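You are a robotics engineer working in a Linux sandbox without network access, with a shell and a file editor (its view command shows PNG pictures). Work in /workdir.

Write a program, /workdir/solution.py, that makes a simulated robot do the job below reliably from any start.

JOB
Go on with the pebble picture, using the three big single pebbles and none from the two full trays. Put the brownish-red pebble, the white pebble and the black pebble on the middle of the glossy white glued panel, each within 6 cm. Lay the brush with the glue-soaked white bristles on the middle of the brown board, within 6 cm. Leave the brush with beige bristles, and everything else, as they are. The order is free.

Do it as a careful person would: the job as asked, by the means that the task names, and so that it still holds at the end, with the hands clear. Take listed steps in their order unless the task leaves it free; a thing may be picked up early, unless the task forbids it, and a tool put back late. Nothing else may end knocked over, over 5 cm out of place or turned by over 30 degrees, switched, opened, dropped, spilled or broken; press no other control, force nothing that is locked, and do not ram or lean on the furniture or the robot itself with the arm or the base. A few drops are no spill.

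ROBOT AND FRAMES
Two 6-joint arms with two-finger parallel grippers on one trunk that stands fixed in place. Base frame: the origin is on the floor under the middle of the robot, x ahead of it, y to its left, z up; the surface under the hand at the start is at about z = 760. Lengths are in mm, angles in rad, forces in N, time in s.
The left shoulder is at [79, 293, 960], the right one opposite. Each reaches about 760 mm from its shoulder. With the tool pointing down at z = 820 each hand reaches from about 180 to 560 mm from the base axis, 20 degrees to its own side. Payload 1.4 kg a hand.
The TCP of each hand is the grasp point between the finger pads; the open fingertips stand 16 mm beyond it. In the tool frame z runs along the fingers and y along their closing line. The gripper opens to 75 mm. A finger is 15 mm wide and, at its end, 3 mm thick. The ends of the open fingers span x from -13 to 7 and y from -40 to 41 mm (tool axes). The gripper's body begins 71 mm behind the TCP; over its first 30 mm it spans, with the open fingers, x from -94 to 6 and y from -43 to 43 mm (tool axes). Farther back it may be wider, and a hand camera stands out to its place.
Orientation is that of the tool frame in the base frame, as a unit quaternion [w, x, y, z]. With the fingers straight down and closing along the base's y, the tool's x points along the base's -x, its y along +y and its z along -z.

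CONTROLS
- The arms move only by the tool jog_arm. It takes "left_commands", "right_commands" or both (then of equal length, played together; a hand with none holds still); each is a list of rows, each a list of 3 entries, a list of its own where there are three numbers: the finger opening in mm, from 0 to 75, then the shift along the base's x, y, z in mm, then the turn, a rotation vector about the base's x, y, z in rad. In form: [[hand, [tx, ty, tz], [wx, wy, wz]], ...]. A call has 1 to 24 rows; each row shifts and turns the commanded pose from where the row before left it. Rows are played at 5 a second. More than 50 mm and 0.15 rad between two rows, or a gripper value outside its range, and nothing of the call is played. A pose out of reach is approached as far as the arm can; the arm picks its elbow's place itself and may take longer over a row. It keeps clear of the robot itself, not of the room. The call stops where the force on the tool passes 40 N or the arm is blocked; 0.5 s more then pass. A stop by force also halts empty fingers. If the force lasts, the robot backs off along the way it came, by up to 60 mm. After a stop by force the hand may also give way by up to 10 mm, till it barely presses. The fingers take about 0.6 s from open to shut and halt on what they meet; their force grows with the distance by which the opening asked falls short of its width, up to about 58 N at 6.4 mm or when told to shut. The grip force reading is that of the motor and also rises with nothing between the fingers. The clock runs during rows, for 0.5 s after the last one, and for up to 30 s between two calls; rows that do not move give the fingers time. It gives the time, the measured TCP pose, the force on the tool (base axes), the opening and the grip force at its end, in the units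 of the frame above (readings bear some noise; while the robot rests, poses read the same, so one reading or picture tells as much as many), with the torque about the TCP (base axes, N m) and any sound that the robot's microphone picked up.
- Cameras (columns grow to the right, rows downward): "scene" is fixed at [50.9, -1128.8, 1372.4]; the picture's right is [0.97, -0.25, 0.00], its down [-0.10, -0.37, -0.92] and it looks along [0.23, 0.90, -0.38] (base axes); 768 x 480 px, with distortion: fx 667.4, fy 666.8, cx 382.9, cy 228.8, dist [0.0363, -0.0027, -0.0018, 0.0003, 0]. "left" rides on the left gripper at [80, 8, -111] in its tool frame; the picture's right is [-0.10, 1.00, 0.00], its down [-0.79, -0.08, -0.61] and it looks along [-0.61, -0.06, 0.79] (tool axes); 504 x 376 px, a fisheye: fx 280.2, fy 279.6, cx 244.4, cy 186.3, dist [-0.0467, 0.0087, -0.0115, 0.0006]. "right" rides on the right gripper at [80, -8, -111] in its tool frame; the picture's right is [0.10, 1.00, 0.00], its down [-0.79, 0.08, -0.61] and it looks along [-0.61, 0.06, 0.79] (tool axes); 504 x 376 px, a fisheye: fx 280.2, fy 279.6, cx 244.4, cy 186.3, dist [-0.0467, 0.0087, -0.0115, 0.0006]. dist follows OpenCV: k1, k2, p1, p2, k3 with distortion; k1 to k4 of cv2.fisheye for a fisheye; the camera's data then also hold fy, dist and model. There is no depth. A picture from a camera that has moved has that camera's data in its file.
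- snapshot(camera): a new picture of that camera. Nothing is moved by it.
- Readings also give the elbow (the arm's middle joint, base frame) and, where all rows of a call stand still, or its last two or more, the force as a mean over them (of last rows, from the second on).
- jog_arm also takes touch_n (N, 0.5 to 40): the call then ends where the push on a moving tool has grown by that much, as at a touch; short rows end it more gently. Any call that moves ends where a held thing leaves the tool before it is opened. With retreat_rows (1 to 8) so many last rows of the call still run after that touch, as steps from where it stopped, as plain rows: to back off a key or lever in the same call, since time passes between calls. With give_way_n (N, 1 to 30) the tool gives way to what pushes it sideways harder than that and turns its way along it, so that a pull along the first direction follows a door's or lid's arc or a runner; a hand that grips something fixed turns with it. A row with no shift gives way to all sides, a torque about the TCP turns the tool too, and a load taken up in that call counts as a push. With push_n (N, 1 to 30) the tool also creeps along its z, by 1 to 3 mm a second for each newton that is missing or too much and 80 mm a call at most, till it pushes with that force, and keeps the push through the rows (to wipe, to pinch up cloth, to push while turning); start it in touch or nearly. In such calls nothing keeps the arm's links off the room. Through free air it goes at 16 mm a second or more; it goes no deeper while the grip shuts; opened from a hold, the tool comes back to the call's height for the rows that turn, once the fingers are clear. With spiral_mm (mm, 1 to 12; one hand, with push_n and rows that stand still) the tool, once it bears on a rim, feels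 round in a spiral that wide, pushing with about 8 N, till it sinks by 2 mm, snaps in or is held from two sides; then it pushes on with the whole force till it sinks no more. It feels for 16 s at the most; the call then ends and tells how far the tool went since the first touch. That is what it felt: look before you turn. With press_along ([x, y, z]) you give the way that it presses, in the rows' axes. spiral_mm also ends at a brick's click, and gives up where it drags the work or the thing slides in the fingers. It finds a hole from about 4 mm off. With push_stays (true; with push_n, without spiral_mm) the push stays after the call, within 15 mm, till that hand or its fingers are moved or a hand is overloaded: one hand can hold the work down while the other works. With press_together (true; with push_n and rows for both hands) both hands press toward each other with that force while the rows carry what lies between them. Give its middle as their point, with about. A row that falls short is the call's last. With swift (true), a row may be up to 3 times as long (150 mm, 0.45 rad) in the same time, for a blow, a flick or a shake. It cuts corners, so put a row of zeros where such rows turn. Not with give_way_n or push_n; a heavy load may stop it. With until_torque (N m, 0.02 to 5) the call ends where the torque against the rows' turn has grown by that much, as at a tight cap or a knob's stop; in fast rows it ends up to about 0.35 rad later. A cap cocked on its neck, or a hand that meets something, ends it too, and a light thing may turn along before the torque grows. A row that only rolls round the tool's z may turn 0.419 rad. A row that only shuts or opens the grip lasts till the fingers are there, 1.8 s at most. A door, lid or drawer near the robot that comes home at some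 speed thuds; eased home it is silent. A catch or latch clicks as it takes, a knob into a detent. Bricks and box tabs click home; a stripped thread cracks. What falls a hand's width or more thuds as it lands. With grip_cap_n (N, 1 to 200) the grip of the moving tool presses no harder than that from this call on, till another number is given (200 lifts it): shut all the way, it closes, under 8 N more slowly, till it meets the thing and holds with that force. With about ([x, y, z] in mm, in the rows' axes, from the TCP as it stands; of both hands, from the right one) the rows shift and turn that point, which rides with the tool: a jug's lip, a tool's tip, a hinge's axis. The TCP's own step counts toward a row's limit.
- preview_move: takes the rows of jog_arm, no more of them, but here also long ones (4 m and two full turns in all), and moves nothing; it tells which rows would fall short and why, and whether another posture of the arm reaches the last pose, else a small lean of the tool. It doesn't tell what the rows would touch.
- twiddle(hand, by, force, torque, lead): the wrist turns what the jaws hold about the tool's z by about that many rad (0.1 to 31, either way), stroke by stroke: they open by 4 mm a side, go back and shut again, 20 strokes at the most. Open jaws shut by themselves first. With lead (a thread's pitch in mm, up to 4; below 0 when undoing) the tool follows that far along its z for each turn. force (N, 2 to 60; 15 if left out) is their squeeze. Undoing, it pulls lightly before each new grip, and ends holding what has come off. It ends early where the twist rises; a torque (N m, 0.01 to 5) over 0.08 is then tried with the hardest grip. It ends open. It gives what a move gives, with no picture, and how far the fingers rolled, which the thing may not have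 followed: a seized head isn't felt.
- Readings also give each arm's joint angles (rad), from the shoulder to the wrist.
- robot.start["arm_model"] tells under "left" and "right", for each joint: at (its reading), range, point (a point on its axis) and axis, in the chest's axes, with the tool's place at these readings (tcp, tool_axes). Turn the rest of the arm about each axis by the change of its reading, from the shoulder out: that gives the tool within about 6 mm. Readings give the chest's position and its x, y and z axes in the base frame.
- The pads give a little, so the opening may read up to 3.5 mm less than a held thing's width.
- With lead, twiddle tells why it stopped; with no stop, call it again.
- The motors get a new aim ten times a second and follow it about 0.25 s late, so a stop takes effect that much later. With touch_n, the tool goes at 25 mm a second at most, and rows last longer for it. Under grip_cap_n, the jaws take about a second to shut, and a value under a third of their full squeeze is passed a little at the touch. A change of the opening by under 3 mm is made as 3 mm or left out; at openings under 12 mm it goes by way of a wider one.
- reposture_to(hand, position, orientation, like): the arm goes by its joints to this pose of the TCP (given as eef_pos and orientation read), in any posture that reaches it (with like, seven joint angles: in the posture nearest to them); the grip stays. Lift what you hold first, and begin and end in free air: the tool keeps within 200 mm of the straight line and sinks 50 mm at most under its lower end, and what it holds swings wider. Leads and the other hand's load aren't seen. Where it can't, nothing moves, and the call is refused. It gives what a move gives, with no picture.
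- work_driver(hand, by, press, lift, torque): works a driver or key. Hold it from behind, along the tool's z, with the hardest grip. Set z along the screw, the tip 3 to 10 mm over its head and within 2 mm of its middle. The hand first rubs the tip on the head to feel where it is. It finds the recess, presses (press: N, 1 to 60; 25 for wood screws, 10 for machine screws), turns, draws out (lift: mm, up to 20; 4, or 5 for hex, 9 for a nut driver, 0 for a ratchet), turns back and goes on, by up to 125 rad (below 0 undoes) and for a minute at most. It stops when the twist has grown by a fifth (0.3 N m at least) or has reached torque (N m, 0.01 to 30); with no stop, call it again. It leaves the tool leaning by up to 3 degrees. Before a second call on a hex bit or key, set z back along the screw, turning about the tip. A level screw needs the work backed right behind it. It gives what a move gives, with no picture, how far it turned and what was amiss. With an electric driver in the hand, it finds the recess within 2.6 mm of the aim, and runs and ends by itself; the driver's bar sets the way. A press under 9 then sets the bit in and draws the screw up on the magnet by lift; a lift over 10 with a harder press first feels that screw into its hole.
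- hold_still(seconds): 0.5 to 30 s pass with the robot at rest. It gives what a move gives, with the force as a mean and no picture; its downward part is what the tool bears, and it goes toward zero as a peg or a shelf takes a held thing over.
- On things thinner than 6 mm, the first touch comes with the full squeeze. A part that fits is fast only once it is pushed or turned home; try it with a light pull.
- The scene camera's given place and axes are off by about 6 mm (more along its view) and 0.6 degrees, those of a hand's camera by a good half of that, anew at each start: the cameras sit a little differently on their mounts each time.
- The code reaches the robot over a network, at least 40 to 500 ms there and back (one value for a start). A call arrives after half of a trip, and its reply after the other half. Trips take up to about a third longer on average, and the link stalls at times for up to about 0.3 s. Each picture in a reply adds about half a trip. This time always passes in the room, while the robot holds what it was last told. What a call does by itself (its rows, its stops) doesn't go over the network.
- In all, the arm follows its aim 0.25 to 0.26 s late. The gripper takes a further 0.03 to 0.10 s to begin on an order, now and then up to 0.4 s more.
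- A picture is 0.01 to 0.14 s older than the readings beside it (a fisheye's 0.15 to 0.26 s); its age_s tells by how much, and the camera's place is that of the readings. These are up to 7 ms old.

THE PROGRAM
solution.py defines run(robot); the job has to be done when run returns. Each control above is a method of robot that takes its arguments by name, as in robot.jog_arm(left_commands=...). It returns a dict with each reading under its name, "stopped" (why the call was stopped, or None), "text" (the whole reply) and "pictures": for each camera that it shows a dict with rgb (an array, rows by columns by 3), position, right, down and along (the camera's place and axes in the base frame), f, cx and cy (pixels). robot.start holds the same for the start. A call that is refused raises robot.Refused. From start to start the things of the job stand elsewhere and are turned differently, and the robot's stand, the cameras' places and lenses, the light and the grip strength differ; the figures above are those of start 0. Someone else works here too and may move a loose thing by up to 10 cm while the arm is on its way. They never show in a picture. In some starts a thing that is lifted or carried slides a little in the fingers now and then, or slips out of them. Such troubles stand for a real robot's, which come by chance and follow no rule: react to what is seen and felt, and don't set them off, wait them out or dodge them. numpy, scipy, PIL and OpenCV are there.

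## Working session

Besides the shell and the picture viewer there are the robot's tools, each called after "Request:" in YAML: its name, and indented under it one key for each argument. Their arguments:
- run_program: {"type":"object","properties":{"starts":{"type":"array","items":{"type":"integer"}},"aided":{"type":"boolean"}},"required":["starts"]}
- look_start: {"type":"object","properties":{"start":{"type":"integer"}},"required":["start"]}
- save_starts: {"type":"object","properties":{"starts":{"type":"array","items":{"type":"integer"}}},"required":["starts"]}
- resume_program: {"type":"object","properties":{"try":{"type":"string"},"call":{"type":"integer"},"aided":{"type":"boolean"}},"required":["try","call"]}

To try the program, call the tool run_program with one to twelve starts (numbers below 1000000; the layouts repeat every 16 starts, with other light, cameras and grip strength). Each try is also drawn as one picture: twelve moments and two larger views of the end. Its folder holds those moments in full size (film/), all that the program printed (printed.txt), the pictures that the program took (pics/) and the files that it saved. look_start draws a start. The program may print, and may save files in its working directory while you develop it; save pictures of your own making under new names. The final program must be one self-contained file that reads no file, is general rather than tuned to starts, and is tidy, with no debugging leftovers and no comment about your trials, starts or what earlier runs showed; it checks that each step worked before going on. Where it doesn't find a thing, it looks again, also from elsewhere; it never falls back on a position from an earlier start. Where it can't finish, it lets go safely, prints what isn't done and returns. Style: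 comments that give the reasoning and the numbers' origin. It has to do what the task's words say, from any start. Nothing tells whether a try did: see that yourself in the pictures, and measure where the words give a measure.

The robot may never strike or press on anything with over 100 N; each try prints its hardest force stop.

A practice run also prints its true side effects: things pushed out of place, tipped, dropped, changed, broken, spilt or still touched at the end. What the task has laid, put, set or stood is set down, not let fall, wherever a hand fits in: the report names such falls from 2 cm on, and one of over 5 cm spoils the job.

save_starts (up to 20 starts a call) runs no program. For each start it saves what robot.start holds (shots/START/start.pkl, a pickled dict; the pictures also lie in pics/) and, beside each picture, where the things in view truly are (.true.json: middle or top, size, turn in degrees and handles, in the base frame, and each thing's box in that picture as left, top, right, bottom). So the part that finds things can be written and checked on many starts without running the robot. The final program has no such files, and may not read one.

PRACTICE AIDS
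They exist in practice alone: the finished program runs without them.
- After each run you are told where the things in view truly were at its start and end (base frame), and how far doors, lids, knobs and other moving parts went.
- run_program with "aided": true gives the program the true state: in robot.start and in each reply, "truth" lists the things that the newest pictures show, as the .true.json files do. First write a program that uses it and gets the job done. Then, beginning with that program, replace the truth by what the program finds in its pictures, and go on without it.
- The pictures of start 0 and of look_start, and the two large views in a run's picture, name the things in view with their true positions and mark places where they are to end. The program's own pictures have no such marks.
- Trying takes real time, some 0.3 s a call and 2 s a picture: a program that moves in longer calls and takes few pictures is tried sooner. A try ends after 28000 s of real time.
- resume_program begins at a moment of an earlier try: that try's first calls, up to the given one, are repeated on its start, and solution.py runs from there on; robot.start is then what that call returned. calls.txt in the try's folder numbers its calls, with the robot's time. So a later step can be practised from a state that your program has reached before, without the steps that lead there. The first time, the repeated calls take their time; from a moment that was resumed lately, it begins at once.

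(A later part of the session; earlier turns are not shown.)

```bash
cd /workdir/dev && cat p3_plan.py p4_arm.py
```

```text
# ---------------------------------------------------------------------------------------------
# Choosing poses: many are tried at once, and the cheapest that the arm can take wins

CLUTTER_TOP = BENCH + 48        # the pots, which are higher than the trays
LIFT = 32.0                     # 15 over the highest pebble, and too low for a slip to do harm


def hand_points(opening):
    """Points on the outside of a hand in tool axes: the fingers' edges, its body and its camera."""
    edges = [((7, 0, TIP), (7, 0, -52)), ((7, 3, TIP), (7, 25, -52)), ((-5, 0, TIP), (-45, 0, -34)),
             ((-5, 3, TIP), (-45, 14, -34)), ((-45, 14, -34), (-94, 5, -54)), ((-45, 14, -34), (-20, 25, -66))]
    finger = np.concatenate([np.linspace(a, b, 7) for a, b in edges]) + [0, opening / 2, 0]
    body = [(x, y, z) for x in (-94, -44, 6) for y in (-43, 0, 43) for z in (-71, -101)]
    camera = [(x, y, z) for x in (45, 78, 108) for y in (-22, 22) for z in (-108, -138)]
    return np.concatenate([finger, finger * [1, -1, 1], body, camera])


def room_to_robot(points):
    """Least distance of each set of points [..., n, 3] from the beam and from what stands on it."""
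    x, y, z = np.moveaxis(points, -1, 0)
    outside = np.stack([x - BEAM_FRONT, abs(y) - BEAM_END, np.maximum(BEAM_BOTTOM - z, z - BEAM_TOP)])
    beam = np.linalg.norm(np.maximum(outside, 0), axis=0) + np.minimum(outside.max(0), 0)
    posts = np.hypot(x - 60, np.minimum(abs(y), abs(abs(y) - 300))) - 50
    return np.minimum(beam, posts).min(-1)


class Poses:
    """Candidate poses of one hand, with what each would cost."""

    def __init__(self, hand, position, orientation, opening):
        self.position, self.orientation = position, orientation
        self.points = position[:, None] + hand_points(opening) @ np.swapaxes(orientation, 1, 2)
        arm = Posture(hand, position, orientation)
        self.room, self.reachable = room_to_robot(self.points), arm.reachable()
        # Near the ends of its joints' ranges the arm sags and answers less finely.
        self.cost = np.maximum((arm.stretch - 440) / 56, 0)**2 + (arm.roll / 1.9)**4
        self.cost += np.maximum((18 - self.room) / 6, 0)**2
        self.cost[~self.reachable | (self.room < 4)] = np.inf

    def pose(self, index):
        return self.position[index], self.orientation[index]

    def best(self):
        """Index of the cheapest pose, or None if there is no possible one."""
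        return int(self.cost.argmin()) if np.isfinite(self.cost.min()) else None


class Obstacles:
    """Heights of what lies on the bench, in cells of 2 mm."""

    def __init__(self, things, clutter):
        x0, x1, y0, y1 = WORK_AREA
        self.origin = complex(x0 - 200, y0 - 200)
        self.heights = np.zeros(((x1 - x0 + 400) // 2, (y1 - y0 + 400) // 2), np.float32)
        self.heights[self._cells(clutter)] = CLUTTER_TOP
        self.heights = cv2.dilate(self.heights, square(9))      # out to the trays' rims
        for thing in sorted(things, key=lambda t: t.top):
            rows, columns = self._cells(thing.points(thing.shape.corners))
            cv2.fillPoly(self.heights, [np.c_[columns, rows].astype(np.int32)], thing.top)

    def _cells(self, points):
        cells = (points - self.origin) / 2
        return (np.clip(np.rint(cells.real).astype(int), 0, self.heights.shape[0] - 1),
                np.clip(np.rint(cells.imag).astype(int), 0, self.heights.shape[1] - 1))

    def near(self, points, margin):
        """The greatest height within margin of each point."""
        size = 2 * round(margin / 2) + 1
        disc = cv2.getStructuringElement(cv2.MORPH_ELLIPSE, (size, size))
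        return cv2.dilate(self.heights, disc)[self._cells(points)]

    def cost(self, points):
        """For each set of points [m, n, 3]: more the nearer it comes to an obstacle."""
        flat = points[..., 0] + 1j * points[..., 1]
        return sum(price * (self.near(flat, margin) > points[..., 2]).any(1)
                   for margin, price in ((10, 1), (6, 3), (4, 6), (0, 30)))


def combinations(*values):
    return [array.ravel() for array in np.meshgrid(*values, indexing="ij")]


def jaw_opening(shape):
    """About 12 mm of room on either side of a pebble or of the brush's neck."""
    return 38.0 if shape is BRUSH else 48.0


def tip_gap(shape):
    """How far the fingertips stay over the ground: enough to keep them out of the glue, yet
    below the widest part of the flattest pebble (6) and of the brush's handle (4)."""
    return 1.0 if shape is BRUSH else 2.5


def holding_poses(hand, shape, spots, ground, yaw, pitch, roll):
    """Poses in which the tool's axis runs through a thing that rests at spots."""
    orientation = attitude(yaw, pitch, roll)
    tips = np.array([(x, y * jaw_opening(shape) / 2, TIP) for x in (7, -5) for y in (-1, 1)])
    over_middle = tip_gap(shape) - (orientation[:, 2] @ tips.T).min(1) - shape.height
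    middle = np.c_[spots.real, spots.imag, np.full(len(spots), ground + shape.height)]
    position = middle + orientation[:, :, 2] * (over_middle / orientation[:, 2, 2])[:, None]
    return Poses(hand, position, orientation, jaw_opening(shape))


PITCHES = np.radians([-24, -16, -8, 0, 8, 16, 22, 28, 34, 40])


def plan_grip(hand, thing, obstacles):
    """The ways to take a thing, and the pitch of each. A pebble is best taken across its width;
    the brush must be, by its neck, near its centre of mass and well away from the glue."""
    if thing.shape is BRUSH:
        turns, along = np.radians([0, 180]), [5.0, -10.0, 18.0]
    else:
        turns, along = np.radians(np.arange(0, 360, 12)), [0.0]
    turns, along, pitch, roll = combinations(turns, along, PITCHES, [0, -0.1, 0.1])
    poses = holding_poses(hand, thing.shape, thing.points(along), thing.ground, thing.yaw + turns, pitch, roll)
    poses.cost += 4 * np.sin(turns)**2 + (along / 25)**2 + (pitch / 0.4)**2 + (roll / 0.06)**2
    poses.cost += obstacles.cost(poses.points)
    raised = [poses.points + height * UP for height in (LIFT / 2, LIFT)]
    poses.cost[room_to_robot(np.concatenate(raised, 1)) < 4] = np.inf
    return poses, pitch


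def plan_release(hand, shape, aim, ground, obstacles):
    """The ways to set a thing down at aim or up to 20 mm short of it, and the pitch of each."""
    heading = azimuth(hand, [aim.real, aim.imag])
    rolls = [0, -0.14, 0.14, -0.28, 0.28] if shape is BRUSH else [0]
    short, yaw, pitch, roll = combinations([0, 10, 20], np.radians(np.arange(-105, 106, 15)), PITCHES, rolls)
    spots = aim - short * np.exp(1j * heading)
    poses = holding_poses(hand, shape, spots, ground, heading + yaw, pitch, roll)
    poses.cost += (short / 12)**2 + (pitch / 0.6)**2 + (roll / 0.2)**2 + obstacles.cost(poses.points)
    return poses, pitch


def plan_look(hand, thing, like):
    """A pose, turned as nearly as may be to like, whose camera shows the thing clear of the
    fingers. The picture begins about straight along the tool's axis from the camera, 80 mm off
    that axis, so a large thing is put farther off and towards the fingers' side."""
    radius = thing.shape.radius
    yaw, pitch, farther = combinations(np.radians(np.arange(0, 360, 10)), PITCHES[1:-1], [0, 30])
    orientation = attitude(yaw, pitch)
    in_tool = np.c_[np.full(len(yaw), min(0, 55 - radius)), 0 * yaw, 70 + 0.75 * radius + farther]
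    position = [thing.spot.real, thing.spot.imag, thing.top] - (orientation @ in_tool[..., None])[..., 0]
    poses = Poses(hand, position, orientation, OPEN)
    poses.cost += Rotation.from_matrix(orientation @ like.T).magnitude() + (pitch / 0.3)**2 + farther / 60
    rim = thing.points(thing.shape.outline * (1 + 8 / radius))
    rim = np.c_[rim.real, rim.imag, np.full(len(rim), thing.top)]
    camera = (position + orientation @ [80, 0, -111])[:, None]
    too_flat = np.linalg.norm((rim - camera)[..., :2], axis=-1) > 0.9 * SLANT * (camera - rim)[..., 2]
    poses.cost += 30 * (behind_beam(camera, rim) | too_flat).mean(1)
    return poses


# ---------------------------------------------------------------------------------------------
# Moving an arm
#
# Friction holds the tool 4 to 9 mm behind its command in height, and the arm is soft: about 0.4 N
# for each further mm. The force readings are too unsteady to show so light a touch, but the
# position is read to 0.1 mm. So a touch is known by the tool no longer following.

GRIP_FORCE = 30.0       # a hundred times the weight of a pebble or the brush
REST = (np.zeros(3), np.zeros(3))
STALL = 7.0             # mm of command without answer: about 3 N; sticking joints give up to 4 mm


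def angles_of(hand, position, orientation):
    """Yaw, pitch and roll, the yaw counted the way round that the roll joint can go."""
    yaw, pitch, roll = Rotation.from_matrix(orientation @ TOOL_DOWN).as_euler("ZYX")
    heading = azimuth(hand, position - orientation @ WRIST_TO_TCP)
    return np.array([heading + wrap(yaw - heading), -pitch, roll])


def straight_way(hand, start, end, stride, turning=0.13):
    """Poses from one to another, at most stride and turning apart, eased so that a load is not jerked."""
    angles = angles_of(hand, *start)
    shift, swing = end[0] - start[0], angles_of(hand, *end) - angles
    # Easing makes the longest step 1.5 times the mean one.
    count = int(np.ceil(1.5 * max(np.linalg.norm(shift) / stride, abs(swing).sum() / turning, 0.1)))
    t = np.arange(1, count + 1)[:, None] / count
    t = t * t * (3 - 2 * t)
    return start[0] + t * shift, attitude(*(angles + t * swing).T)


def whole_way(hand, stops, stride, turning=0.13):
    legs = [straight_way(hand, a, b, stride, turning) for a, b in zip(stops, stops[1:])]
    return [np.concatenate(part) for part in zip(*legs)]


class Arm:
    """One arm, spoken to in true poses."""

    def __init__(self, robot, hand):
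        self.robot, self.hand = robot, hand
        self.errors, self.calibrated = Errors(hand), False
        self.bench = None               # the bench's colour in this hand's camera
        self.jaws = OPEN                # the opening last asked for
        self.lead = np.zeros(3)         # how far the commanded position is ahead of the reading
        self._note(robot.start)
        place, axes = View.read_camera(robot.start["pictures"][hand])
        self.mount = (self.read_orientation.T @ (place - self.read_position), self.read_orientation.T @ axes)

    def _note(self, reply):
        w, x, y, z = reply[self.hand + "_orientation"]
        self.read_orientation = Rotation.from_quat([x, y, z, w]).as_matrix()
        self.read_position = np.array(reply[self.hand + "_eef_pos"], float)
        self.opening = reply[self.hand + "_opening"]

    @property
    def pose(self):
        return self.errors.true_pose(self.read_position, self.read_orientation)

    @property
    def position(self):
        return self.pose[0]

    @property
    def orientation(self):
        return self.pose[1]

    @property
    def holding(self):
        """Empty jaws shut to 0; the thinnest thing, the brush on its edge, reads over 4."""
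        return self.jaws == 0 and self.opening > 4

    def _play(self, rows, **options):
        """Play rows of (shift, turn). False if they were stopped or refused."""
        for first in range(0, len(rows), 24):
            part, before = rows[first:first + 24], self.read_position
            commands = [[self.jaws, list(map(float, shift)), list(map(float, spin))] for shift, spin in part]
            try:
                reply = self.robot.jog_arm(**{self.hand + "_commands": commands}, **options)
            except self.robot.Refused:
                return False
            self._note(reply)
            self.lead += np.sum([shift for shift, _ in part], 0) - (self.read_position - before)
            if reply["stopped"] or np.linalg.norm(self.lead) > 30 or "out of reach" in reply["text"]:
                self.lead[:] = 0        # the robot has taken the command back to where the tool is
            if reply["stopped"]:
                return False
        return True

    def _rows(self, positions, orientations):
        rows, p, r = [], self.read_position, self.read_orientation
        for pose in zip(positions, orientations):
            next_p, next_r = self.errors.reading_for(*pose)
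            rows.append((next_p - p, Rotation.from_matrix(next_r @ r.T).as_rotvec()))
            p, r = next_p, next_r
        return rows

    def move(self, position, orientation, stride=36):
        """Go straight there, to within the joints' friction. False if stopped."""
        rows = self._rows(*straight_way(self.hand, self.pose, (np.array(position, float), orientation), stride))
        # The lead left by the last move is given up on the way, or it would add to the new one.
        share = self.lead / max(len(rows), 3)
        rows += [REST] * max(3 - len(rows), 0)
        return self._play([(shift - share, spin) for shift, spin in rows] + [REST])

    def _route(self, position, orientation):
        """Stops on a way there. Where the straight one grazes the beam, the hand backs away from
        it, turns, and comes in again."""
        ends = self.pose, (np.array(position, float), orientation)

        def room(stops):
            positions, orientations = whole_way(self.hand, stops, 12)
            poses = Poses(self.hand, positions, orientations, self.opening)
            return min(poses.room.min(), 12) - 20 * np.mean(~poses.reachable)

        detours = [[ends[0], *[(np.maximum(p, [BEAM_FRONT + out, -np.inf, 0]), r) for p, r in ends], ends[1]]
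                   for out in (60, 85, 110, 135)]
        return max([list(ends)] + detours, key=lambda stops: room(stops) - 1.5 * (len(stops) > 2))

    def travel(self, position, orientation, stride=36):
        stops = self._route(position, orientation)
        return all(self.move(*stop, stride) for stop in stops[1:])

    def can_come_down(self, position, orientation):
        """Whether the robot, which keeps clear of its body by its readings, would go there."""
        stops = self._route(position + LIFT * UP, orientation) + [(position, orientation)]
        rows = self._rows(*whole_way(self.hand, stops, 200, turning=0.6))[:24]
        commands = [[self.jaws, shift.tolist(), spin.tolist()] for shift, spin in rows]
        commands[0][1] = (rows[0][0] - self.lead).tolist()
        try:
            reply = self.robot.preview_move(**{self.hand + "_commands": commands})
        except self.robot.Refused:
            return False
        return not reply.get(self.hand + " hand would fall short")

    def _step(self, rise, over=None):
        """One small step in height. With over it also steers the TCP over that place, but no
        harder than friction calls for: a fingertip that has caught would later spring free."""
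        aside = np.zeros(2)
        if over is not None:
            aside = np.clip(self.lead[:2] + 0.7 * (over - self.position)[:2], -7, 7) - self.lead[:2]
        return self._play(self._rows([self.position + [*aside, rise]], [self.orientation]))

    def sink(self, height, depth, over=None):
        """Come down towards a height until the tool rests on something. False if there is
        nothing down to depth below it."""
        mark, idle = self.position[2], -12.0        # friction first has to change sides
        for _ in range(40):
            if self.position[2] < height - depth:
                break
            drop = np.clip((self.position[2] - height) / 3, 2.5, 5)
            moved_on = self._step(-drop, over)
            idle += drop
            if self.position[2] < mark - 1.2:
                mark, idle = self.position[2], 0.0
            if idle > STALL or not moved_on:
                return True
        return False

    def hover(self, over, gap):
        """After a touch, rise clear and come down again to gap above it, exactly over a place."""
        height = self.position[2] + gap
        self.relax(gap + 11)
        for _ in range(12):
            if self.position[2] > height + 1:
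                break
            self._step(2.5)
        self._step(-2 - self.lead[2], over)
        for _ in range(12):
            if self.position[2] < height + 1:
                break
            self._step(-1.5, over)
        self._step(-1 - self.lead[2])

    def relax(self, lift=-1.5):
        """Take the command back to the tool, so that it stays put when its support goes."""
        self._play([(lift * UP - self.lead, np.zeros(3)), REST])

    def wait(self):
        """The jaws start late and take a second to shut; this gives them time to settle."""
        self._play([REST])

    def set_jaws(self, opening):
        if opening != self.jaws:
            self.jaws = float(opening)
            self._play([REST], grip_cap_n=GRIP_FORCE)
            self.wait()

    def look(self):
        picture = self.robot.snapshot(camera=self.hand)["pictures"][self.hand]
        return View(picture, self.mount, self.opening, self.errors)
```

```bash
cd /workdir/dev && cat p5_job.py; cat dbg.py; cat mk.sh
```

```text
# ---------------------------------------------------------------------------------------------
# The job

GOALS = {RED: PANEL, WHITE: PANEL, BLACK: PANEL, BRUSH: BOARD}
ON_GOAL = 50.0          # the job's 60, less the error of measuring it
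# Poses (x, y, z, yaw, pitch) of the left hand for its survey; the right hand's are mirrored. The
# first three look along the beam, which would hide the near strip from any other side; the rest
# differ in height, reach and turn, so that each joint's error shows.
SURVEY = [(300, 330, 985, -1.57, 0), (300, 170, 985, -1.57, 0), (290, 20, 965, -1.57, 0), (330, 130, 980, 0, 0),
          (430, 130, 890, 0, 0), (470, 170, 890, -1.7, 0), (490, 120, 880, -0.4, 0.3)]
SURVEY_AREA = {"left": (165, 770, -280, 560), "right": (165, 770, -520, 280)}     # what each sees sharply
SURVEY_SHIFTS = [(0, 0, 0), (-25, 45, -25), (15, -30, -30)]     # a new survey looks from elsewhere
PARKED = (300, 400, 980)        # high and to its own side, out of the other arm's way
FREE_AIR = 880.0                # from this height of the TCP on, the hand is over everything in reach


def flat(position):
    return complex(position[0], position[1])


def angles_between(orientations, orientation):
    return Rotation.from_matrix(orientations @ orientation.T).magnitude()


def surroundings(thing, margin):
    reach = thing.shape.radius + margin
    return thing.spot.real - reach, thing.spot.real + reach, thing.spot.imag - reach, thing.spot.imag + reach


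def nearer_hand(spot):
    return "left" if spot.imag > 0 else "right"


@dataclass
class Plan:
    hand: str
    grip: tuple             # position and orientation
    release: tuple
    detour: bool            # the release is only at a place where the other hand can take over
    cost: float


class Job:
    def __init__(self, robot):
        self.arms = {hand: Arm(robot, hand) for hand in SIDE}
        self.known = {}                             # shape: where it was last seen or left
        self.surveys = {hand: 0 for hand in SIDE}
        self.clutter = {}                           # hand: the points that it saw
        self.bad_grips = []                         # (spot, orientation, what that grip costs from now on)

    # ---- looking

    def rise(self, arm):
        if arm.position[2] < FREE_AIR - 10:
            arm.travel([*arm.position[:2], FREE_AIR], arm.orientation)

    def park(self, arm):
        place = np.array(PARKED) * [1, SIDE[arm.hand], 1]
        for _ in range(3):
            if np.linalg.norm(arm.position - place) > 40:
                self.rise(arm)
                arm.travel(place, TOOL_DOWN)

    def use(self, hand):
        """That arm, once the other one is out of its way."""
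        self.park(self.arms["left" if hand == "right" else "right"])
        return self.arms[hand]

    def ground_at(self, spot):
        for plate in (self.known.get(PANEL), self.known.get(BOARD)):
            if plate:
                own, corner = plate.own(spot), plate.shape.corners[0]
                if abs(own.real) < corner.real and abs(own.imag) < corner.imag:
                    return PLATE_TOP
        return BENCH

    def obstacles(self, but):
        things = [thing for shape, thing in self.known.items() if shape is not but]
        return Obstacles(things, np.concatenate(list(self.clutter.values())))

    def sight(self, arm, shape, views, area, ground, expected=None):
        """Where views show a thing, or None. A place near the expected one needs less proof."""
        def merit(found):
            return found.score + 0.13 * (expected is not None and abs(found.spot - expected) < 20)

        def best(area, ground):
            found = find(shape, views, arm.bench, area, ground, self.known.get(BRUSH))
            return max((f for f in found if merit(f) > shape.sure), key=merit, default=None)

        thing = best(area, ground)
        # What it lies on decides the plane of the map.
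        if thing and shape in GOALS and self.ground_at(thing.spot) != ground:
            thing = best(surroundings(thing, 30), self.ground_at(thing.spot)) or thing
        return thing

    def recognise(self, arm, shape, views):
        """Find a known thing again, as far off as someone may have moved it, and note its place.
        A plate is given the benefit of the doubt: it is never seen whole from one side, and the
        paper's edges fit the panel's outline nearly as well as its own."""
        before = self.known[shape]
        expected = None if shape in GOALS else before.spot
        if thing := self.sight(arm, shape, views, surroundings(before, 125), before.ground, expected):
            self.known[shape] = thing
        return thing

    def survey(self, hand, shapes):
        """Photograph the bench, learn the hand's errors from it, and find these shapes."""
        arm, side, views = self.use(hand), SIDE[hand], []
        shift = SURVEY_SHIFTS[self.surveys[hand] % len(SURVEY_SHIFTS)]
        self.surveys[hand] += 1
        self.rise(arm)
        arm.set_jaws(OPEN)
        for *position, yaw, pitch in SURVEY:
            arm.travel(np.add(position, shift) * [1, side, 1], attitude(yaw * side, pitch))
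            views.append(arm.look())
        if not arm.calibrated:
            arm.errors, agreeing = calibrate(hand, views)
            arm.calibrated = agreeing > 50          # four for each unknown; good fits have 130 or more
            arm.bench = bench_colour(views)
            self.clutter[hand] = Map(views, WORK_AREA, BENCH + 10, 2, arm.bench).clutter()
        for shape in shapes:
            thing = self.sight(arm, shape, views, SURVEY_AREA[hand], BENCH)
            if thing and (shape not in self.known or thing.score > self.known[shape].score):
                self.known[shape] = thing

    def inspect(self, arm, shape, like=None):
        """Look closely where a thing should be, from up to three sides. Returns it, or None."""
        views = []
        poses = plan_look(arm.hand, self.known[shape], arm.orientation if like is None else like)
        arm.set_jaws(OPEN)
        while len(views) < 3 and (i := poses.best()) is not None:
            arm.travel(*poses.pose(i))
            views.append(arm.look())
            seen = self.recognise(arm, shape, views[-1:])
            if seen or (len(views) > 1 and (seen := self.recognise(arm, shape, views))):
                return seen
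            poses.cost[angles_between(poses.orientation, poses.orientation[i]) < 0.9] = np.inf
        del self.known[shape]
        return None

    def search(self, shape):
        """Make sure that a thing's place is known, by new surveys if need be."""
        for hand in sorted(SIDE, key=self.surveys.get):
            if shape not in self.known:
                self.survey(hand, [other for other in (PANEL, BOARD, *GOALS) if other not in self.known])
        return shape in self.known

    # ---- deciding

    def on_goal(self, shape):
        thing, goal = self.known.get(shape), self.known.get(GOALS[shape])
        return bool(thing and goal) and abs(thing.spot - goal.spot) < ON_GOAL

    def failures_at(self, spot):
        return [(orientation, price) for place, orientation, price in self.bad_grips if abs(place - spot) < 12]

    def aim(self, hand, shape):
        """The brush goes to the very middle. The pebbles go to a triangle 28 from it, which
        leaves room for the fingers; its far corners come first, so that none is reached over."""
        middle = self.known[GOALS[shape]].spot
        if shape is BRUSH:
            return middle
        outward = np.exp(1j * azimuth(hand, [middle.real, middle.imag]))
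        others = [self.known[other].spot for other in PEBBLES if other is not shape and other in self.known]
        places = middle + 28 * outward * np.exp(1j * np.radians([60, -60, 180, 120, -120, 0]))
        return max(places, key=lambda place: min([abs(place - other) for other in others] + [40]))

    def meeting_place(self, shape, obstacles):
        """A free spot between the arms, for a thing that no hand can both take and deliver."""
        places = grid(280, 380, -60, 60, 20)
        heights = obstacles.near(places[:, None] + ellipse(*[2 * shape.radius] * 2), 30).max(1)
        return places[np.lexsort((abs(places.imag), heights))[0]]

    def plan(self, shape, hands):
        """The cheapest Plan, or None."""
        thing, obstacles, plans = self.known[shape], self.obstacles(shape), []
        for detour in (False, True):
            for hand in hands:
                aim = self.meeting_place(shape, obstacles) if detour else self.aim(hand, shape)
                grips, grip_pitch = plan_grip(hand, thing, obstacles)
                for orientation, price in self.failures_at(thing.spot):
                    grips.cost += price * np.maximum(1 - angles_between(grips.orientation, orientation) / 0.3, 0)
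                releases, release_pitch = plan_release(hand, shape, aim, self.ground_at(aim), obstacles)
                # A pebble may be set down tilted; the long brush has to stay level.
                for pitches in PITCHES[:, None] if shape is BRUSH else [PITCHES]:
                    grip_cost = np.where(np.isin(grip_pitch, pitches), grips.cost, np.inf)
                    release_cost = np.where(np.isin(release_pitch, pitches), releases.cost, np.inf)
                    plans.append(Plan(hand, grips.pose(grip_cost.argmin()), releases.pose(release_cost.argmin()),
                                      detour, grip_cost.min() + release_cost.min()))
            best = min(plans, key=lambda plan: plan.cost)
            if np.isfinite(best.cost):
                return best
        return None

    # ---- handling

    def take(self, arm, shape, position, orientation):
        """Grip a thing from above and lift it. False, with the hand open again, if that failed."""
        thing = self.known[shape]
        if arm.travel(position + LIFT * UP, orientation, stride=25):
            # A last look: it may have been moved while the hand came down.
            if seen := self.recognise(arm, shape, [arm.look()]):
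                shift = seen.spot - thing.spot
                if abs(shift) > 8 or (shape is BRUSH and abs(wrap(seen.yaw - thing.yaw)) > 0.15):
                    return False
                position = position + [shift.real, shift.imag, 0]
            # If it was missed here before and then found again in the same place, it is only
            # too close to be recognised.
            if (seen or self.failures_at(thing.spot)) and self.grip(arm, shape, position):
                arm.move(position + (LIFT + 4) * UP, orientation, stride=12)
                return True
        self.bad_grips.append((thing.spot, orientation, 4))
        self.let_go(arm)
        return False

    def grip(self, arm, shape, position):
        """The ground is felt for, as its height is known to 3 mm only. A touch well above it means
        that a finger has come down on something."""
        if not arm.sink(position[2], 12, position) or arm.position[2] > position[2] - tip_gap(shape) + 5.5:
            return False
        arm.hover(position, tip_gap(shape))
        arm.set_jaws(0)
        low, high = (7, 22) if shape is BRUSH else (10, 33)     # its widths; the pads give by 3.5
        return low < arm.opening < high

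    def let_go(self, arm):
        """Open just enough to clear what is between the fingers, and rise."""
        arm.relax()
        arm.set_jaws(max(arm.jaws, min(max(arm.opening, 20) + 14, OPEN)))
        arm.move(arm.position + (LIFT + 4) * UP, arm.orientation, stride=12)

    def carry(self, arm, shape, position, orientation):
        """Bring a held thing over a pose, low unless clutter is in the way. False if it didn't get there."""
        stops = [(position + LIFT * UP, orientation)]
        way = np.linspace(flat(arm.position), flat(position), 60)
        if self.obstacles(shape).near(way, 20).max() >= CLUTTER_TOP:
            height = CLUTTER_TOP + LIFT + 4         # the load hangs 20 below the TCP
            stops = [([*arm.position[:2], height], arm.orientation), ([*position[:2], height], orientation)] + stops
        for _ in range(3):
            if arm.holding and all(arm.travel(*stop, stride=25) for stop in stops):
                return arm.holding
            arm.wait()
        return False

    def deliver(self, arm, shape, release, grip):
        """Set a held thing down at the release or, if the way is blocked, where it was taken.
        Wherever it ends, by a slip too, its likely place is noted."""
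        arrived = self.carry(arm, shape, *release)
        if arm.holding:
            if not arrived:
                self.carry(arm, shape, *grip)
            # Pressing on, or steering, would shove the light plate about and dip the fingers in glue.
            arm.sink(release[0][2] if arrived else grip[0][2], 1.5)
        spot = flat(arm.position + 8 * arm.orientation[:, 2])
        yaw = self.known[shape].yaw + Rotation.from_matrix(arm.orientation @ grip[1].T).as_rotvec()[2]
        self.known[shape] = Found(shape, spot, yaw, 0, self.ground_at(spot))
        self.let_go(arm)

    def move(self, shape):
        """One attempt to bring a thing to its goal."""
        hands = [hand for hand, arm in self.arms.items() if arm.calibrated]
        if not (hands and self.search(shape) and self.search(GOALS[shape])) or self.on_goal(shape):
            return
        if not (plan := self.plan(shape, hands)):
            del self.known[shape]       # out of reach as it was seen; a new survey may see it better
            return
        arm, expected = self.use(plan.hand), self.known[shape].spot
        if not (plan.detour or self.inspect(arm, GOALS[shape], plan.release[1])):
            return
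        seen = self.inspect(arm, shape, plan.grip[1])
        # A thing that has been moved is seen at a slant; the next attempt looks at it squarely.
        if not seen or abs(seen.spot - expected) > 25:
            return
        arm.set_jaws(jaw_opening(shape))
        for _ in range(25):
            if not (plan := self.plan(shape, [arm.hand])):
                return
            if arm.can_come_down(*plan.grip):
                if self.take(arm, shape, *plan.grip):
                    self.deliver(arm, shape, plan.release, plan.grip)
                    self.inspect(arm, shape)
                return
            self.bad_grips.append((seen.spot, plan.grip[1], 6))

    def run(self):
        for hand, arm in self.arms.items():
            while not arm.calibrated and self.surveys[hand] < len(SURVEY_SHIFTS):
                self.survey(hand, [PANEL, BOARD, *GOALS])
        for _ in range(3):
            for shape in GOALS:
                for _ in range(5):
                    if not self.on_goal(shape):
                        self.move(shape)
            # A later step, or someone else, may have shifted what was done earlier.
            for goal in (BOARD, PANEL):
                if self.search(goal):
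                    arm = self.use(nearer_hand(self.known[goal].spot))
                    for shape in [goal] + [s for s in GOALS if GOALS[s] is goal and self.on_goal(s)]:
                        self.inspect(arm, shape)
            if all(map(self.on_goal, GOALS)):
                break
        for arm in self.arms.values():
            self.park(arm)


def run(robot):
    job = Job(robot)
    job.run()
    for shape, goal in GOALS.items():
        if not job.on_goal(shape):
            print(f"Not done: the {shape.name} was not seen on the middle of the {goal.name}.")


# ======== debugging wrapper (development only)
import pickle, time
_LOG=open('log.txt','w'); _V=[]; _T=[0.]; _N=[0]
def _w(*a):
    print('%6.1f #%3d'%(_T[0],_N[0]),*a,file=_LOG); _LOG.flush()
def _ang(R):
    y,p,r=Rotation.from_matrix(R@TOOL_DOWN).as_euler('ZYX',degrees=True); return '(%d %d %d)'%(round(y),round(-p),round(r))
_f=lambda v:'['+' '.join('%.1f'%x for x in v)+']'
_note=Arm._note
def _n(self,reply):
    _note(self,reply); _T[0]=reply['clock']; self.force=reply[self.hand+'_force']; self.gf=reply[self.hand+'_grip_force']
    if reply['stopped']: _w('     stop',self.hand,reply['stopped']); _E.append('STOP:'+reply['stopped'][:70])
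    for k in reply:
        if 'sound' in k or 'hear' in k: _w('     SOUND',reply[k])
Arm._note=_n
def _wrapm(name):
    fn=getattr(Arm,name)
    def g(self,*a,**k):
        n=_N[0]; r=fn(self,*a,**k)
        if n==_N[0]: return r
        extra='dz %.1f'%(self.position[2]-a[0]) if name=='sink' else '' if name=='relax' else 'err '+_f(self.position-a[0]) if name!='set_jaws' else str(a[0])
        _w('   ',self.hand[0],name,extra,'n',_N[0]-n,'->',r,_f(self.position),_ang(self.orientation),'op %.1f gf %.0f'%(self.opening,self.gf),'lead',_f(self.lead)); return r
    setattr(Arm,name,g)
for _m in('move','sink','hover','set_jaws','can_come_down','relax'): _wrapm(_m)
_look=Arm.look
def _l(self):
    v=_look(self); _V.append((self.hand,v)); _w('    look',len(_V)-1); return v
Arm.look=_l
_find=find
def find(shape,views,bench,area,ground,gb):
    r=_find(shape,views,bench,area,ground,gb); around=None if area in SURVEY_AREA.values() else complex(area[0]+area[1],area[2]+area[3])/2
    _w('  find',shape.name,[i for i,(h,v) in enumerate(_V) if any(v is u for u in views)],ground,None if around is None else np.round(around),'=>',*(['%.1f %.1f yaw %d'%(r[0].spot.real,r[0].spot.imag,np.degrees(r[0].yaw)),*['(%d %d %.2f)'%(c.spot.real,c.spot.imag,c.score) for c in r[1:] if c.score>max(.5,r[0].score-.2) and abs(c.spot-r[0].spot)>30][:1],'score %.2f'%r[0].score] if r else [None])); return r
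def _wrapj(name):
    fn=getattr(Job,name)
    def g(self,*a,**k):
        _w(name.upper(),*[x.name if isinstance(x,Shape) else x if isinstance(x,str) else '' for x in a]); r=fn(self,*a,**k)
        if name=='take' and not r: _w('TAKE FAILED'); _E.append('takefail:'+a[1].name[:9])
        if name=='carry' and not r: _w('CARRY FAILED'); _E.append('carryfail:'+a[1].name[:5])
        if name=='inspect' and not r: _w('INSPECT FAILED'); _E.append('unseen:'+a[1].name[:9])
        if name in('move','survey'): _E.append(name[0]+':'+(a[0].name[:5] if name=='move' else a[0][0]))
        return r
    setattr(Job,name,g)
_E=[]
for _m in('survey','inspect','take','deliver','move','carry'): _wrapj(_m)
_init=Job.__init__; _J=[]
def _i(self,robot): _init(self,robot); _J.append(self)
Job.__init__=_i
_run=run
class _R:
    def __init__(s,r): s._r=r; s.start=r.start; s.Refused=r.Refused
    def __getattr__(s,k):
        def g(**kw):
            _N[0]+=1
            try: r=getattr(s._r,k)(**kw)
            except s.Refused as e: _w('REFUSED',e); _E.append('REFUSED'); raise
            for line in r['text'].splitlines():
                if any(w in line.lower() for w in('sound','thud','heard','short','slid','slip')): _w('     TEXT',line[:200])
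            return r
        return g
def run(robot):
    try: _run(_R(robot))
    finally:
        J=_J[0]
        pickle.dump(dict(views=[(h,v.lens,v.mount,v.opening) for h,v in _V],errors={h:a.errors.values for h,a in J.arms.items()},bench={h:a.bench for h,a in J.arms.items()},
            known={s.name:(t.spot,t.yaw,t.score,t.ground) for s,t in J.known.items()}),open('log.pkl','wb'))
        print(' '.join(_E),'t=%d'%_T[0])
cd /workdir/dev; cat p1_base.py p2_see.py p3_plan.py p4_arm.py p5_job.py > final.py
if [ "$1" = final ]; then cp final.py ../solution.py; else cat final.py dbg.py $1 > ../solution.py; fi
python -m py_compile ../solution.py && wc -l final.py
```

```bash
cd /workdir/dev && cat d14.py rl.py ed.py; grep -n -A14 "DELIVER glue" ../runs/012_start126/log.txt | head -80
```

```text
exec(open('rl.py').read())
import sys
V,L=runlog(sys.argv[1]); a=complex(sys.argv[2]); r=110; idx=list(map(int,sys.argv[3:]))
ims=[cv2.resize(V[i].rgb[...,::-1],(378,282)) for i in idx]
t=[cv2.resize(show(Map([V[i]],(a.real-r,a.real+r,a.imag-r,a.imag+r),767,1,V[i].bench)),(378,378),interpolation=cv2.INTER_CUBIC) for i in idx]
cv2.imwrite('/tmp/a.png',np.vstack([np.hstack(ims),np.hstack(t)]))
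# helpers to replay a run's log
import pickle, glob, sys, re
exec(open('p1_base.py').read()+open('p2_see.py').read()+open('p3_plan.py').read())
def runlog(path):
    L=pickle.load(open(f'../runs/{path}/log.pkl','rb'))
    V=[View(lens,mount,op,Errors(h,L['errors'][h])) for h,lens,mount,op in L['views']]
    for v,(h,*_) in zip(V,L['views']): v.hand=h; v.bench=L['bench'][h]
    return V,L
def show(chart,gain=1):
    c=chart.colour; 
    g=c[...,0]-(c[...,1]-c[...,2])/3; r=g+c[...,1]; b=g-c[...,2]
    return np.clip(np.exp(np.dstack([b,g,r])+np.log([150,140,120]))*gain,0,255).astype(np.uint8)
def sub(f,pairs):
    s=open(f).read()
    for a,b in pairs:
        assert s.count(a)==1,(f,a,s.count(a))
        s=s.replace(a,b)
    open(f,'w').write(s)
def between(f,a,b,new):
    s=open(f).read(); i=s.index(a); j=s.index(b,i) if b else len(s)
    open(f,'w').write(s[:i]+new+s[j:])
```

```bash
cd /workdir/dev && export OMP_NUM_THREADS=1 && python d14.py 012_start126 250+247j 30 31 32; ls ../runs/012_start126; cat ../runs/012_start126/printed.txt | head -40
```

```text
calls.txt
film
film.png
log.pkl
log.txt
pics
printed.txt
solution.py
Not done: the glue brush was not seen on the middle of the brown board.
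s:l s:r m:brown m:white m:black STOP:stopped in row 5 (left hand): the held thing left the tool; the comman carryfail:glue  unseen:glue brus m:glue  s:l s:r m:glue  s:l s:r m:glue  s:l s:r m:glue  s:l s:r m:glue  s:l s:r m:glue  s:l s:r m:glue  s:l s:r m:glue  s:l s:r m:glue  s:l s:r m:glue  s:l s:r m:glue  s:l s:r m:glue  s:l s:r m:glue  s:l s:r m:glue  s:l s:r m:glue  t=1323
```

View /tmp/a.png

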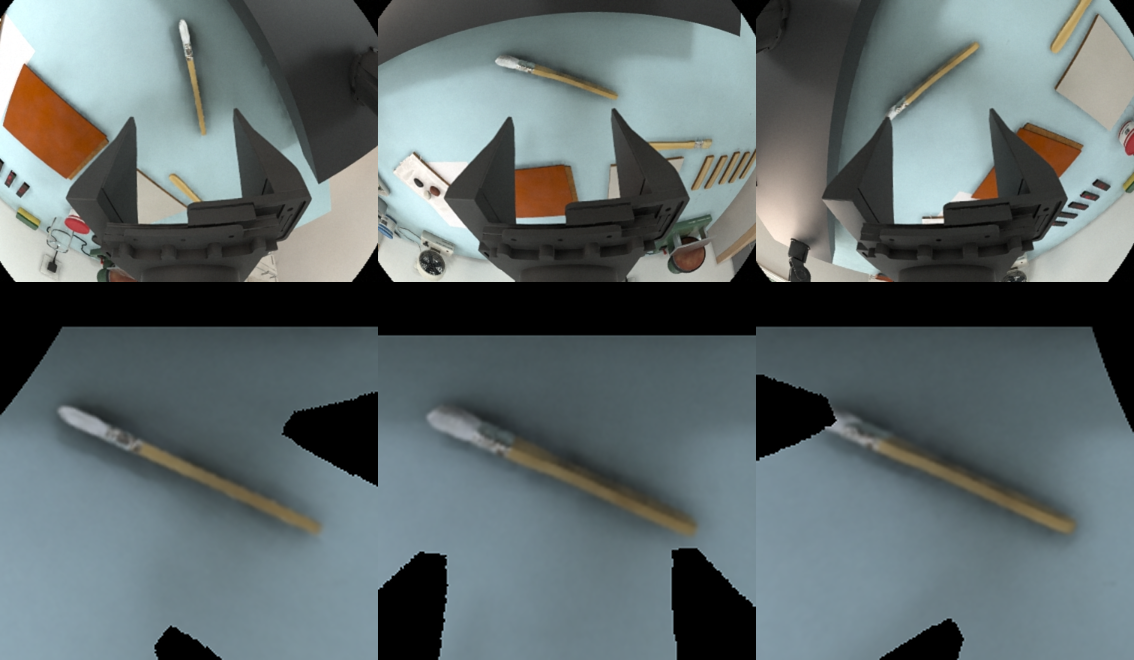

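```bash
cd /workdir/dev && grep -n -B22 -A28 "CARRY FAILED" ../runs/012_start126/log.txt | cut -c1-200
```

```text
148- 276.9 #193     l move err [0.7 0.5 3.0] n 1 -> True [431.4 94.8 924.9] (40 9 0) op 74.9 gf 0 lead [-0.7 -0.5 -3.0]
149- 276.9 #194     look 27
150- 276.9 #194   find brown board [27] 760.0 (503+155j) => 501.7 152.9 yaw 95 score 0.93
151- 276.9 #194 INSPECT  glue brush 
152- 281.1 #195     l move err [3.3 -0.3 2.5] n 1 -> True [210.5 248.9 906.6] (50 1 0) op 74.9 gf 0 lead [-3.3 0.3 -2.5]
153- 281.1 #196     look 28
154- 281.1 #196   find glue brush [28] 760.0 (225+270j) => 224.3 268.9 yaw 238 score 0.93
155- 284.5 #198     l set_jaws 38.0 n 2 -> None [208.7 249.3 906.6] (50 0 0) op 37.9 gf 0 lead [-1.5 -0.1 -2.5]
156- 284.5 #199     l can_come_down err [-13.9 -16.8 129.0] n 1 -> True [208.7 249.3 906.6] (50 0 0) op 37.9 gf 0 lead [-1.5 -0.1 -2.5]
157- 284.5 #199 TAKE  glue brush  
158- 286.9 #200     l move err [0.8 1.2 1.2] n 1 -> True [223.4 267.2 810.7] (58 -8 0) op 37.9 gf 0 lead [-0.8 -1.1 -1.2]
159- 286.9 #201     look 29
160- 286.9 #201   find glue brush [29] 760.0 (224+269j) => 224.1 268.3 yaw 238 score 0.93
161- 297.6 #213     l sink dz 1.4 n 12 -> True [222.3 265.5 778.9] (58 -8 1) op 38.2 gf 1 lead [0.1 -1.9 -12.4]
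162- 298.7 #214     l relax  n 1 -> None [217.9 266.5 790.1] (59 -9 1) op 37.9 gf 0 lead [4.5 -1.0 0.8]
163- 306.3 #223     l hover err [-0.8 -0.9 1.9] n 10 -> None [221.6 264.5 779.5] (59 -8 0) op 37.9 gf 0 lead [-1.0 -1.0 -1.0]
164- 309.0 #225     l set_jaws 0 n 2 -> None [219.8 264.8 779.1] (59 -8 0) op 13.9 gf 28 lead [0.8 -1.3 -0.6]
165- 310.8 #226     l move err [-1.8 0.6 -3.1] n 1 -> True [220.5 266.0 810.4] (58 -8 1) op 13.7 gf 27 lead [1.8 -0.6 3.1]
166- 310.8 #226 DELIVER  glue brush  
167- 310.8 #226 CARRY  glue brush  
168- 313.0 #227      stop left stopped in row 5 (left hand): the held thing left the tool; the commanded pose is now the measured one
169- 313.0 #227     l move err [-235.0 95.8 -4.4] n 1 -> False [267.2 250.3 813.1] (60 -8 0) op 0.0 gf 43 lead [0.0 0.0 0.0]
170: 315.6 #230 CARRY FAILED
171- 316.6 #231     l relax  n 1 -> None [268.3 250.1 813.0] (60 -8 -1) op 0.0 gf 44 lead [-1.1 0.1 -1.4]
172- 318.5 #233     l set_jaws 34 n 2 -> None [268.3 250.5 812.9] (60 -8 -1) op 34.1 gf 0 lead [-1.1 -0.3 -1.3]
173- 320.4 #234     l move err [-2.4 -0.1 -3.5] n 1 -> True [265.9 250.4 845.4] (61 -8 0) op 34.1 gf 0 lead [2.4 0.1 3.4]
174- 320.4 #234 INSPECT  glue brush
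175- 322.5 #236     l set_jaws 75.0 n 2 -> None [266.0 250.1 845.5] (60 -8 0) op 74.6 gf 0 lead [2.3 0.4 3.3]
176- 323.9 #237     l move err [-2.8 -1.3 -4.1] n 1 -> True [250.0 223.9 899.9] (60 0 0) op 74.6 gf 0 lead [2.8 1.2 4.1]
177- 323.9 #238     look 30
178- 323.9 #238   find glue brush [30] 760.0 (267+249j) => None
179- 328.0 #239     l move err [-1.5 0.8 -0.1] n 1 -> True [237.6 250.0 904.0] (1 0 0) op 74.6 gf 0 lead [1.4 -0.7 0.1]
180- 328.0 #240     look 31
181- 328.0 #240   find glue brush [31] 760.0 (267+249j) => 249.4 246.9 yaw 244 score 0.19
182- 328.0 #240   find glue brush [30, 31] 760.0 (267+249j) => None
183- 332.1 #241     l move err [1.3 -0.9 -0.1] n 1 -> True [254.1 272.4 903.9] (-60 1 0) op 74.6 gf 0 lead [-1.3 0.9 0.1]
184- 332.1 #242     look 32
185- 332.1 #242   find glue brush [32] 760.0 (267+249j) => 251.5 247.3 yaw 248 score 0.16
186- 332.1 #242   find glue brush [30, 31, 32] 760.0 (267+249j) => None
187- 332.1 #242 INSPECT FAILED
188- 332.1 #242 MOVE glue brush
189- 332.1 #242 SURVEY left 
190- 335.2 #243     l move err [-0.4 -1.8 -3.5] n 1 -> True [274.6 373.2 956.5] (-90 0 0) op 74.6 gf 0 lead [0.4 1.7 3.5]
191- 335.2 #244     look 33
192- 337.6 #245     l move err [-4.1 2.0 -1.5] n 1 -> True [270.9 217.0 958.5] (-90 0 0) op 74.6 gf 0 lead [4.1 -2.0 1.5]
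193- 337.6 #246     look 34
194- 340.1 #247     l move err [-2.5 1.2 0.4] n 1 -> True [262.5 66.2 940.4] (-90 0 0) op 74.6 gf 0 lead [2.5 -1.2 -0.3]
195- 340.1 #248     look 35
196- 344.9 #249     l move err [0.7 -1.3 -1.2] n 1 -> True [305.7 173.7 953.8] (-1 0 1) op 74.6 gf 0 lead [-0.6 1.3 1.1]
197- 344.9 #250     look 36
198- 347.2 #251     l move err [-4.8 -1.2 0.5] n 1 -> True [400.2 173.8 865.5] (1 0 0) op 74.6 gf 0 lead [4.8 1.2 -0.5]
```

```bash
cd /workdir/dev && for r in 012_start123 012_start119 012_start127; do echo $r; grep -A9 "DELIVER" ../runs/$r/log.txt | grep -E "DELIVER|sink|relax|set_jaws" | cut -c1-170; done; cat st.sh
```

```text
012_start123
 131.0 # 61 DELIVER  brownish-red pebble  
 144.9 # 72     r sink dz -1.5 n 10 -> False [526.7 -32.2 786.4] (30 29 1) op 22.3 gf 27 lead [-2.0 -1.0 -7.1]
 146.0 # 73     r relax  n 1 -> None [525.6 -32.7 786.4] (30 29 1) op 22.3 gf 27 lead [1.1 0.5 -1.5]
 148.8 # 75     r set_jaws 36.3 n 2 -> None [525.4 -32.3 786.7] (30 29 1) op 36.3 gf 0 lead [1.3 0.1 -1.8]
 152.7 # 78     r set_jaws 75.0 n 2 -> None [522.8 -33.7 814.1] (30 28 1) op 75.0 gf 0 lead [2.4 1.4 8.7]
 192.9 #115 DELIVER  white pebble  
 209.8 #129     r sink dz -1.3 n 13 -> True [552.0 -75.6 786.6] (25 30 0) op 21.3 gf 26 lead [-4.6 -2.7 -15.3]
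 210.9 #130     r relax  n 1 -> None [553.9 -75.1 793.1] (25 30 0) op 21.3 gf 27 lead [-1.7 -0.4 -8.1]
 213.7 #132     r set_jaws 35.3 n 2 -> None [553.8 -74.1 793.8] (25 30 0) op 35.3 gf 0 lead [-1.6 -1.4 -8.8]
 217.7 #135     r set_jaws 75.0 n 2 -> None [550.7 -76.0 819.1] (25 28 0) op 75.0 gf 0 lead [3.0 1.8 10.9]
 254.5 #169 DELIVER  black pebble  
 273.3 #185     r sink dz 0.2 n 15 -> True [511.2 -68.1 788.0] (27 19 0) op 20.9 gf 26 lead [-8.7 -3.2 -21.5]
 274.4 #186     r relax  n 1 -> None [510.2 -69.0 792.4] (27 17 0) op 20.9 gf 26 lead [1.2 1.1 -5.9]
 276.8 #188     r set_jaws 34.9 n 2 -> None [510.7 -69.5 792.8] (27 17 0) op 34.9 gf 0 lead [0.8 1.6 -6.3]
 280.7 #191     r set_jaws 75.0 n 2 -> None [508.6 -70.9 817.8] (28 15 0) op 74.9 gf 0 lead [2.0 1.3 11.1]
 354.3 #245 DELIVER  glue brush  
 371.0 #259     l sink dz -1.0 n 13 -> True [593.2 176.0 787.0] (-118 -8 9) op 13.7 gf 32 lead [-2.8 0.7 -16.1]
 372.1 #260     l relax  n 1 -> None [594.9 175.4 792.2] (-118 -7 8) op 13.7 gf 31 lead [-1.6 0.6 -6.7]
 375.3 #262     l set_jaws 34 n 2 -> None [594.9 174.4 792.9] (-118 -7 8) op 33.7 gf 0 lead [-1.6 1.6 -7.4]
 379.3 #265     l set_jaws 75.0 n 2 -> None [592.4 175.7 819.2] (-118 -7 7) op 74.6 gf 0 lead [2.5 -1.3 9.9]
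012_start119
 130.4 # 62 DELIVER  brownish-red pebble  
 147.5 # 75     r sink dz -2.8 n 11 -> False [551.4 1.2 784.8] (32 35 -1) op 22.3 gf 26 lead [0.4 -3.0 -8.2]
 148.6 # 76     r relax  n 1 -> None [550.7 2.9 784.8] (32 35 0) op 22.3 gf 26 lead [0.7 -1.7 -1.4]
 150.4 # 78     r set_jaws 36.3 n 2 -> None [550.2 2.4 784.8] (31 34 -1) op 36.3 gf 0 lead [1.2 -1.1 -1.6]
 154.4 # 81     r set_jaws 75.0 n 2 -> None [547.8 1.9 808.8] (31 33 -1) op 75.0 gf 0 lead [2.5 0.5 11.6]
 192.2 #116 DELIVER  white pebble  
 207.0 #128     r sink dz -2.6 n 11 -> False [574.6 -44.0 785.1] (27 35 -1) op 21.2 gf 26 lead [0.2 -3.0 -8.4]
 208.0 #129     r relax  n 1 -> None [572.5 -43.1 783.8] (27 35 -1) op 21.2 gf 26 lead [2.1 -0.8 -0.4]
 209.9 #131     r set_jaws 35.2 n 2 -> None [572.9 -43.8 784.1] (26 35 -1) op 35.2 gf 0 lead [1.7 -0.2 -0.7]
 213.8 #134     r set_jaws 75.0 n 2 -> None [569.4 -45.3 808.7] (26 34 -1) op 75.0 gf 0 lead [3.4 1.5 11.2]
 248.9 #167 DELIVER  black pebble  
 264.5 #181     r sink dz -0.4 n 13 -> True [528.9 -39.3 787.5] (29 30 0) op 20.7 gf 26 lead [-2.5 -4.1 -15.4]
 265.6 #182     r relax  n 1 -> None [527.7 -39.3 790.9] (29 29 0) op 20.7 gf 26 lead [1.3 0.1 -5.3]
 267.5 #184     r set_jaws 34.7 n 2 -> None [528.5 -39.6 789.6] (29 29 0) op 34.7 gf 0 lead [0.5 0.4 -3.9]
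 271.2 #187     r set_jaws 75.0 n 2 -> None [523.7 -41.6 813.7] (29 27 0) op 74.8 gf 0 lead [4.7 1.9 11.4]
 316.9 #222 DELIVER  glue brush  
 330.2 #234     l sink dz -1.6 n 11 -> False [547.9 215.6 785.9] (65 1 -9) op 13.3 gf 31 lead [-1.7 -1.7 -9.3]
 331.2 #235     l relax  n 1 -> None [547.6 217.1 787.3] (65 1 -8) op 13.3 gf 31 lead [0.4 -1.5 -2.9]
 333.1 #237     l set_jaws 34 n 2 -> None [549.2 216.7 787.6] (65 0 -9) op 34.3 gf 0 lead [-1.2 -1.1 -3.2]
 337.2 #240     l set_jaws 75.0 n 2 -> None [546.8 216.3 815.9] (65 0 -8) op 74.8 gf 0 lead [2.3 0.4 7.4]
012_start127
 125.7 # 64 DELIVER  brownish-red pebble  
 139.7 # 76     r sink dz -4.3 n 11 -> False [546.5 -101.4 783.7] (22 22 1) op 22.4 gf 28 lead [-1.4 1.3 -7.3]
 140.7 # 77     r relax  n 1 -> None [545.8 -103.0 784.6] (22 22 1) op 22.4 gf 28 lead [0.8 1.6 -2.3]
 142.5 # 79     r set_jaws 36.4 n 2 -> None [545.8 -102.7 784.8] (22 22 1) op 36.5 gf 0 lead [0.8 1.3 -2.5]
 146.1 # 82     r set_jaws 75.0 n 2 -> None [542.2 -104.5 812.1] (22 21 1) op 75.0 gf 0 lead [3.3 1.8 9.0]
 183.5 #120 DELIVER  white pebble  
 198.0 #134     r sink dz -1.3 n 13 -> True [567.7 -149.7 786.6] (63 29 -2) op 21.3 gf 28 lead [-4.1 -0.2 -15.6]
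 199.0 #135     r relax  n 1 -> None [567.9 -150.8 792.5] (63 28 -2) op 21.3 gf 27 lead [0.0 1.2 -7.3]
 200.8 #137     r set_jaws 35.3 n 2 -> None [568.5 -150.4 791.4] (63 28 -2) op 35.4 gf 0 lead [-0.7 0.8 -6.2]
 204.4 #140     r set_jaws 75.0 n 2 -> None [565.0 -152.6 819.1] (62 28 0) op 75.0 gf 0 lead [3.4 2.2 8.8]
 238.2 #173 DELIVER  black pebble  
 252.5 #188     r sink dz -1.8 n 14 -> False [520.7 -132.9 786.0] (20 18 -1) op 20.8 gf 28 lead [-4.6 -0.9 -18.1]
 253.5 #189     r relax  n 1 -> None [521.7 -133.1 794.2] (20 17 -1) op 20.8 gf 27 lead [-0.8 0.3 -9.6]
 255.7 #191     r set_jaws 34.8 n 2 -> None [522.1 -133.0 794.7] (20 17 -1) op 34.7 gf 0 lead [-1.2 0.2 -10.1]
 259.3 #194     r set_jaws 75.0 n 2 -> None [519.8 -135.1 822.4] (20 15 -1) op 74.9 gf 0 lead [2.2 2.1 8.8]
 306.2 #235 DELIVER  glue brush  
 323.0 #248     l sink dz -4.2 n 11 -> False [538.4 112.2 783.3] (-111 0 8) op 14.2 gf 28 lead [-0.3 0.2 -7.6]
 324.0 #249     l relax  n 1 -> None [537.7 113.0 784.0] (-111 0 8) op 14.2 gf 28 lead [0.8 -0.9 -2.1]
 325.8 #251     l set_jaws 34 n 2 -> None [537.7 112.7 783.9] (-111 0 8) op 34.2 gf 0 lead [0.8 -0.6 -2.1]
 329.4 #254     l set_jaws 75.0 n 2 -> None [533.9 114.4 811.5] (-111 0 6) op 74.6 gf 0 lead [3.6 -1.6 8.6]
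# weak finds and grip statistics of runs
for d in ../runs/$1; do echo "== $(basename $d) $(cat $d/printed.txt | tail -1 | cut -c1-200)"; 
grep -E "find" $d/log.txt | awk '{s=$NF; if (s=="None" || s+0<0.72) print}' | grep -v "\[.*,.*,.*,.*,.*\]" | cut -c1-110
python3 - $d <<'P'
import sys,re
o=[];fl=None
for l in open(sys.argv[1]+'/log.txt'):
    m=re.search(r'(sink|hover|set_jaws|relax) (\S*).*?-> (\S+) \[(\S+) (\S+) (\S+)\].*op (\S+).*lead \[(.*)\]',l)
    if not m: continue
    k,z,x,y=m[1],float(m[6]),float(m[4]),float(m[5])
    if k=='sink': fl=z; dz=re.search(r'dz (\S+)',l)[1]; o.append(('P' if float(m[7])>30 else 'R')+dz+m[3][0])
    if k=='hover': e=re.search(r'err \[(\S+) (\S+)',l); o[-1]+=' gap%.1f xy%.1f'%(z-fl,abs(complex(float(e[1]),float(e[2])))); p=complex(x,y)
    if k=='set_jaws' and m[2]=='0': o[-1]+=' >%.1f mv%.1f op%s'%(z-fl,abs(complex(x,y)-p),m[7])
print(' | '.join(o))
P
done
```

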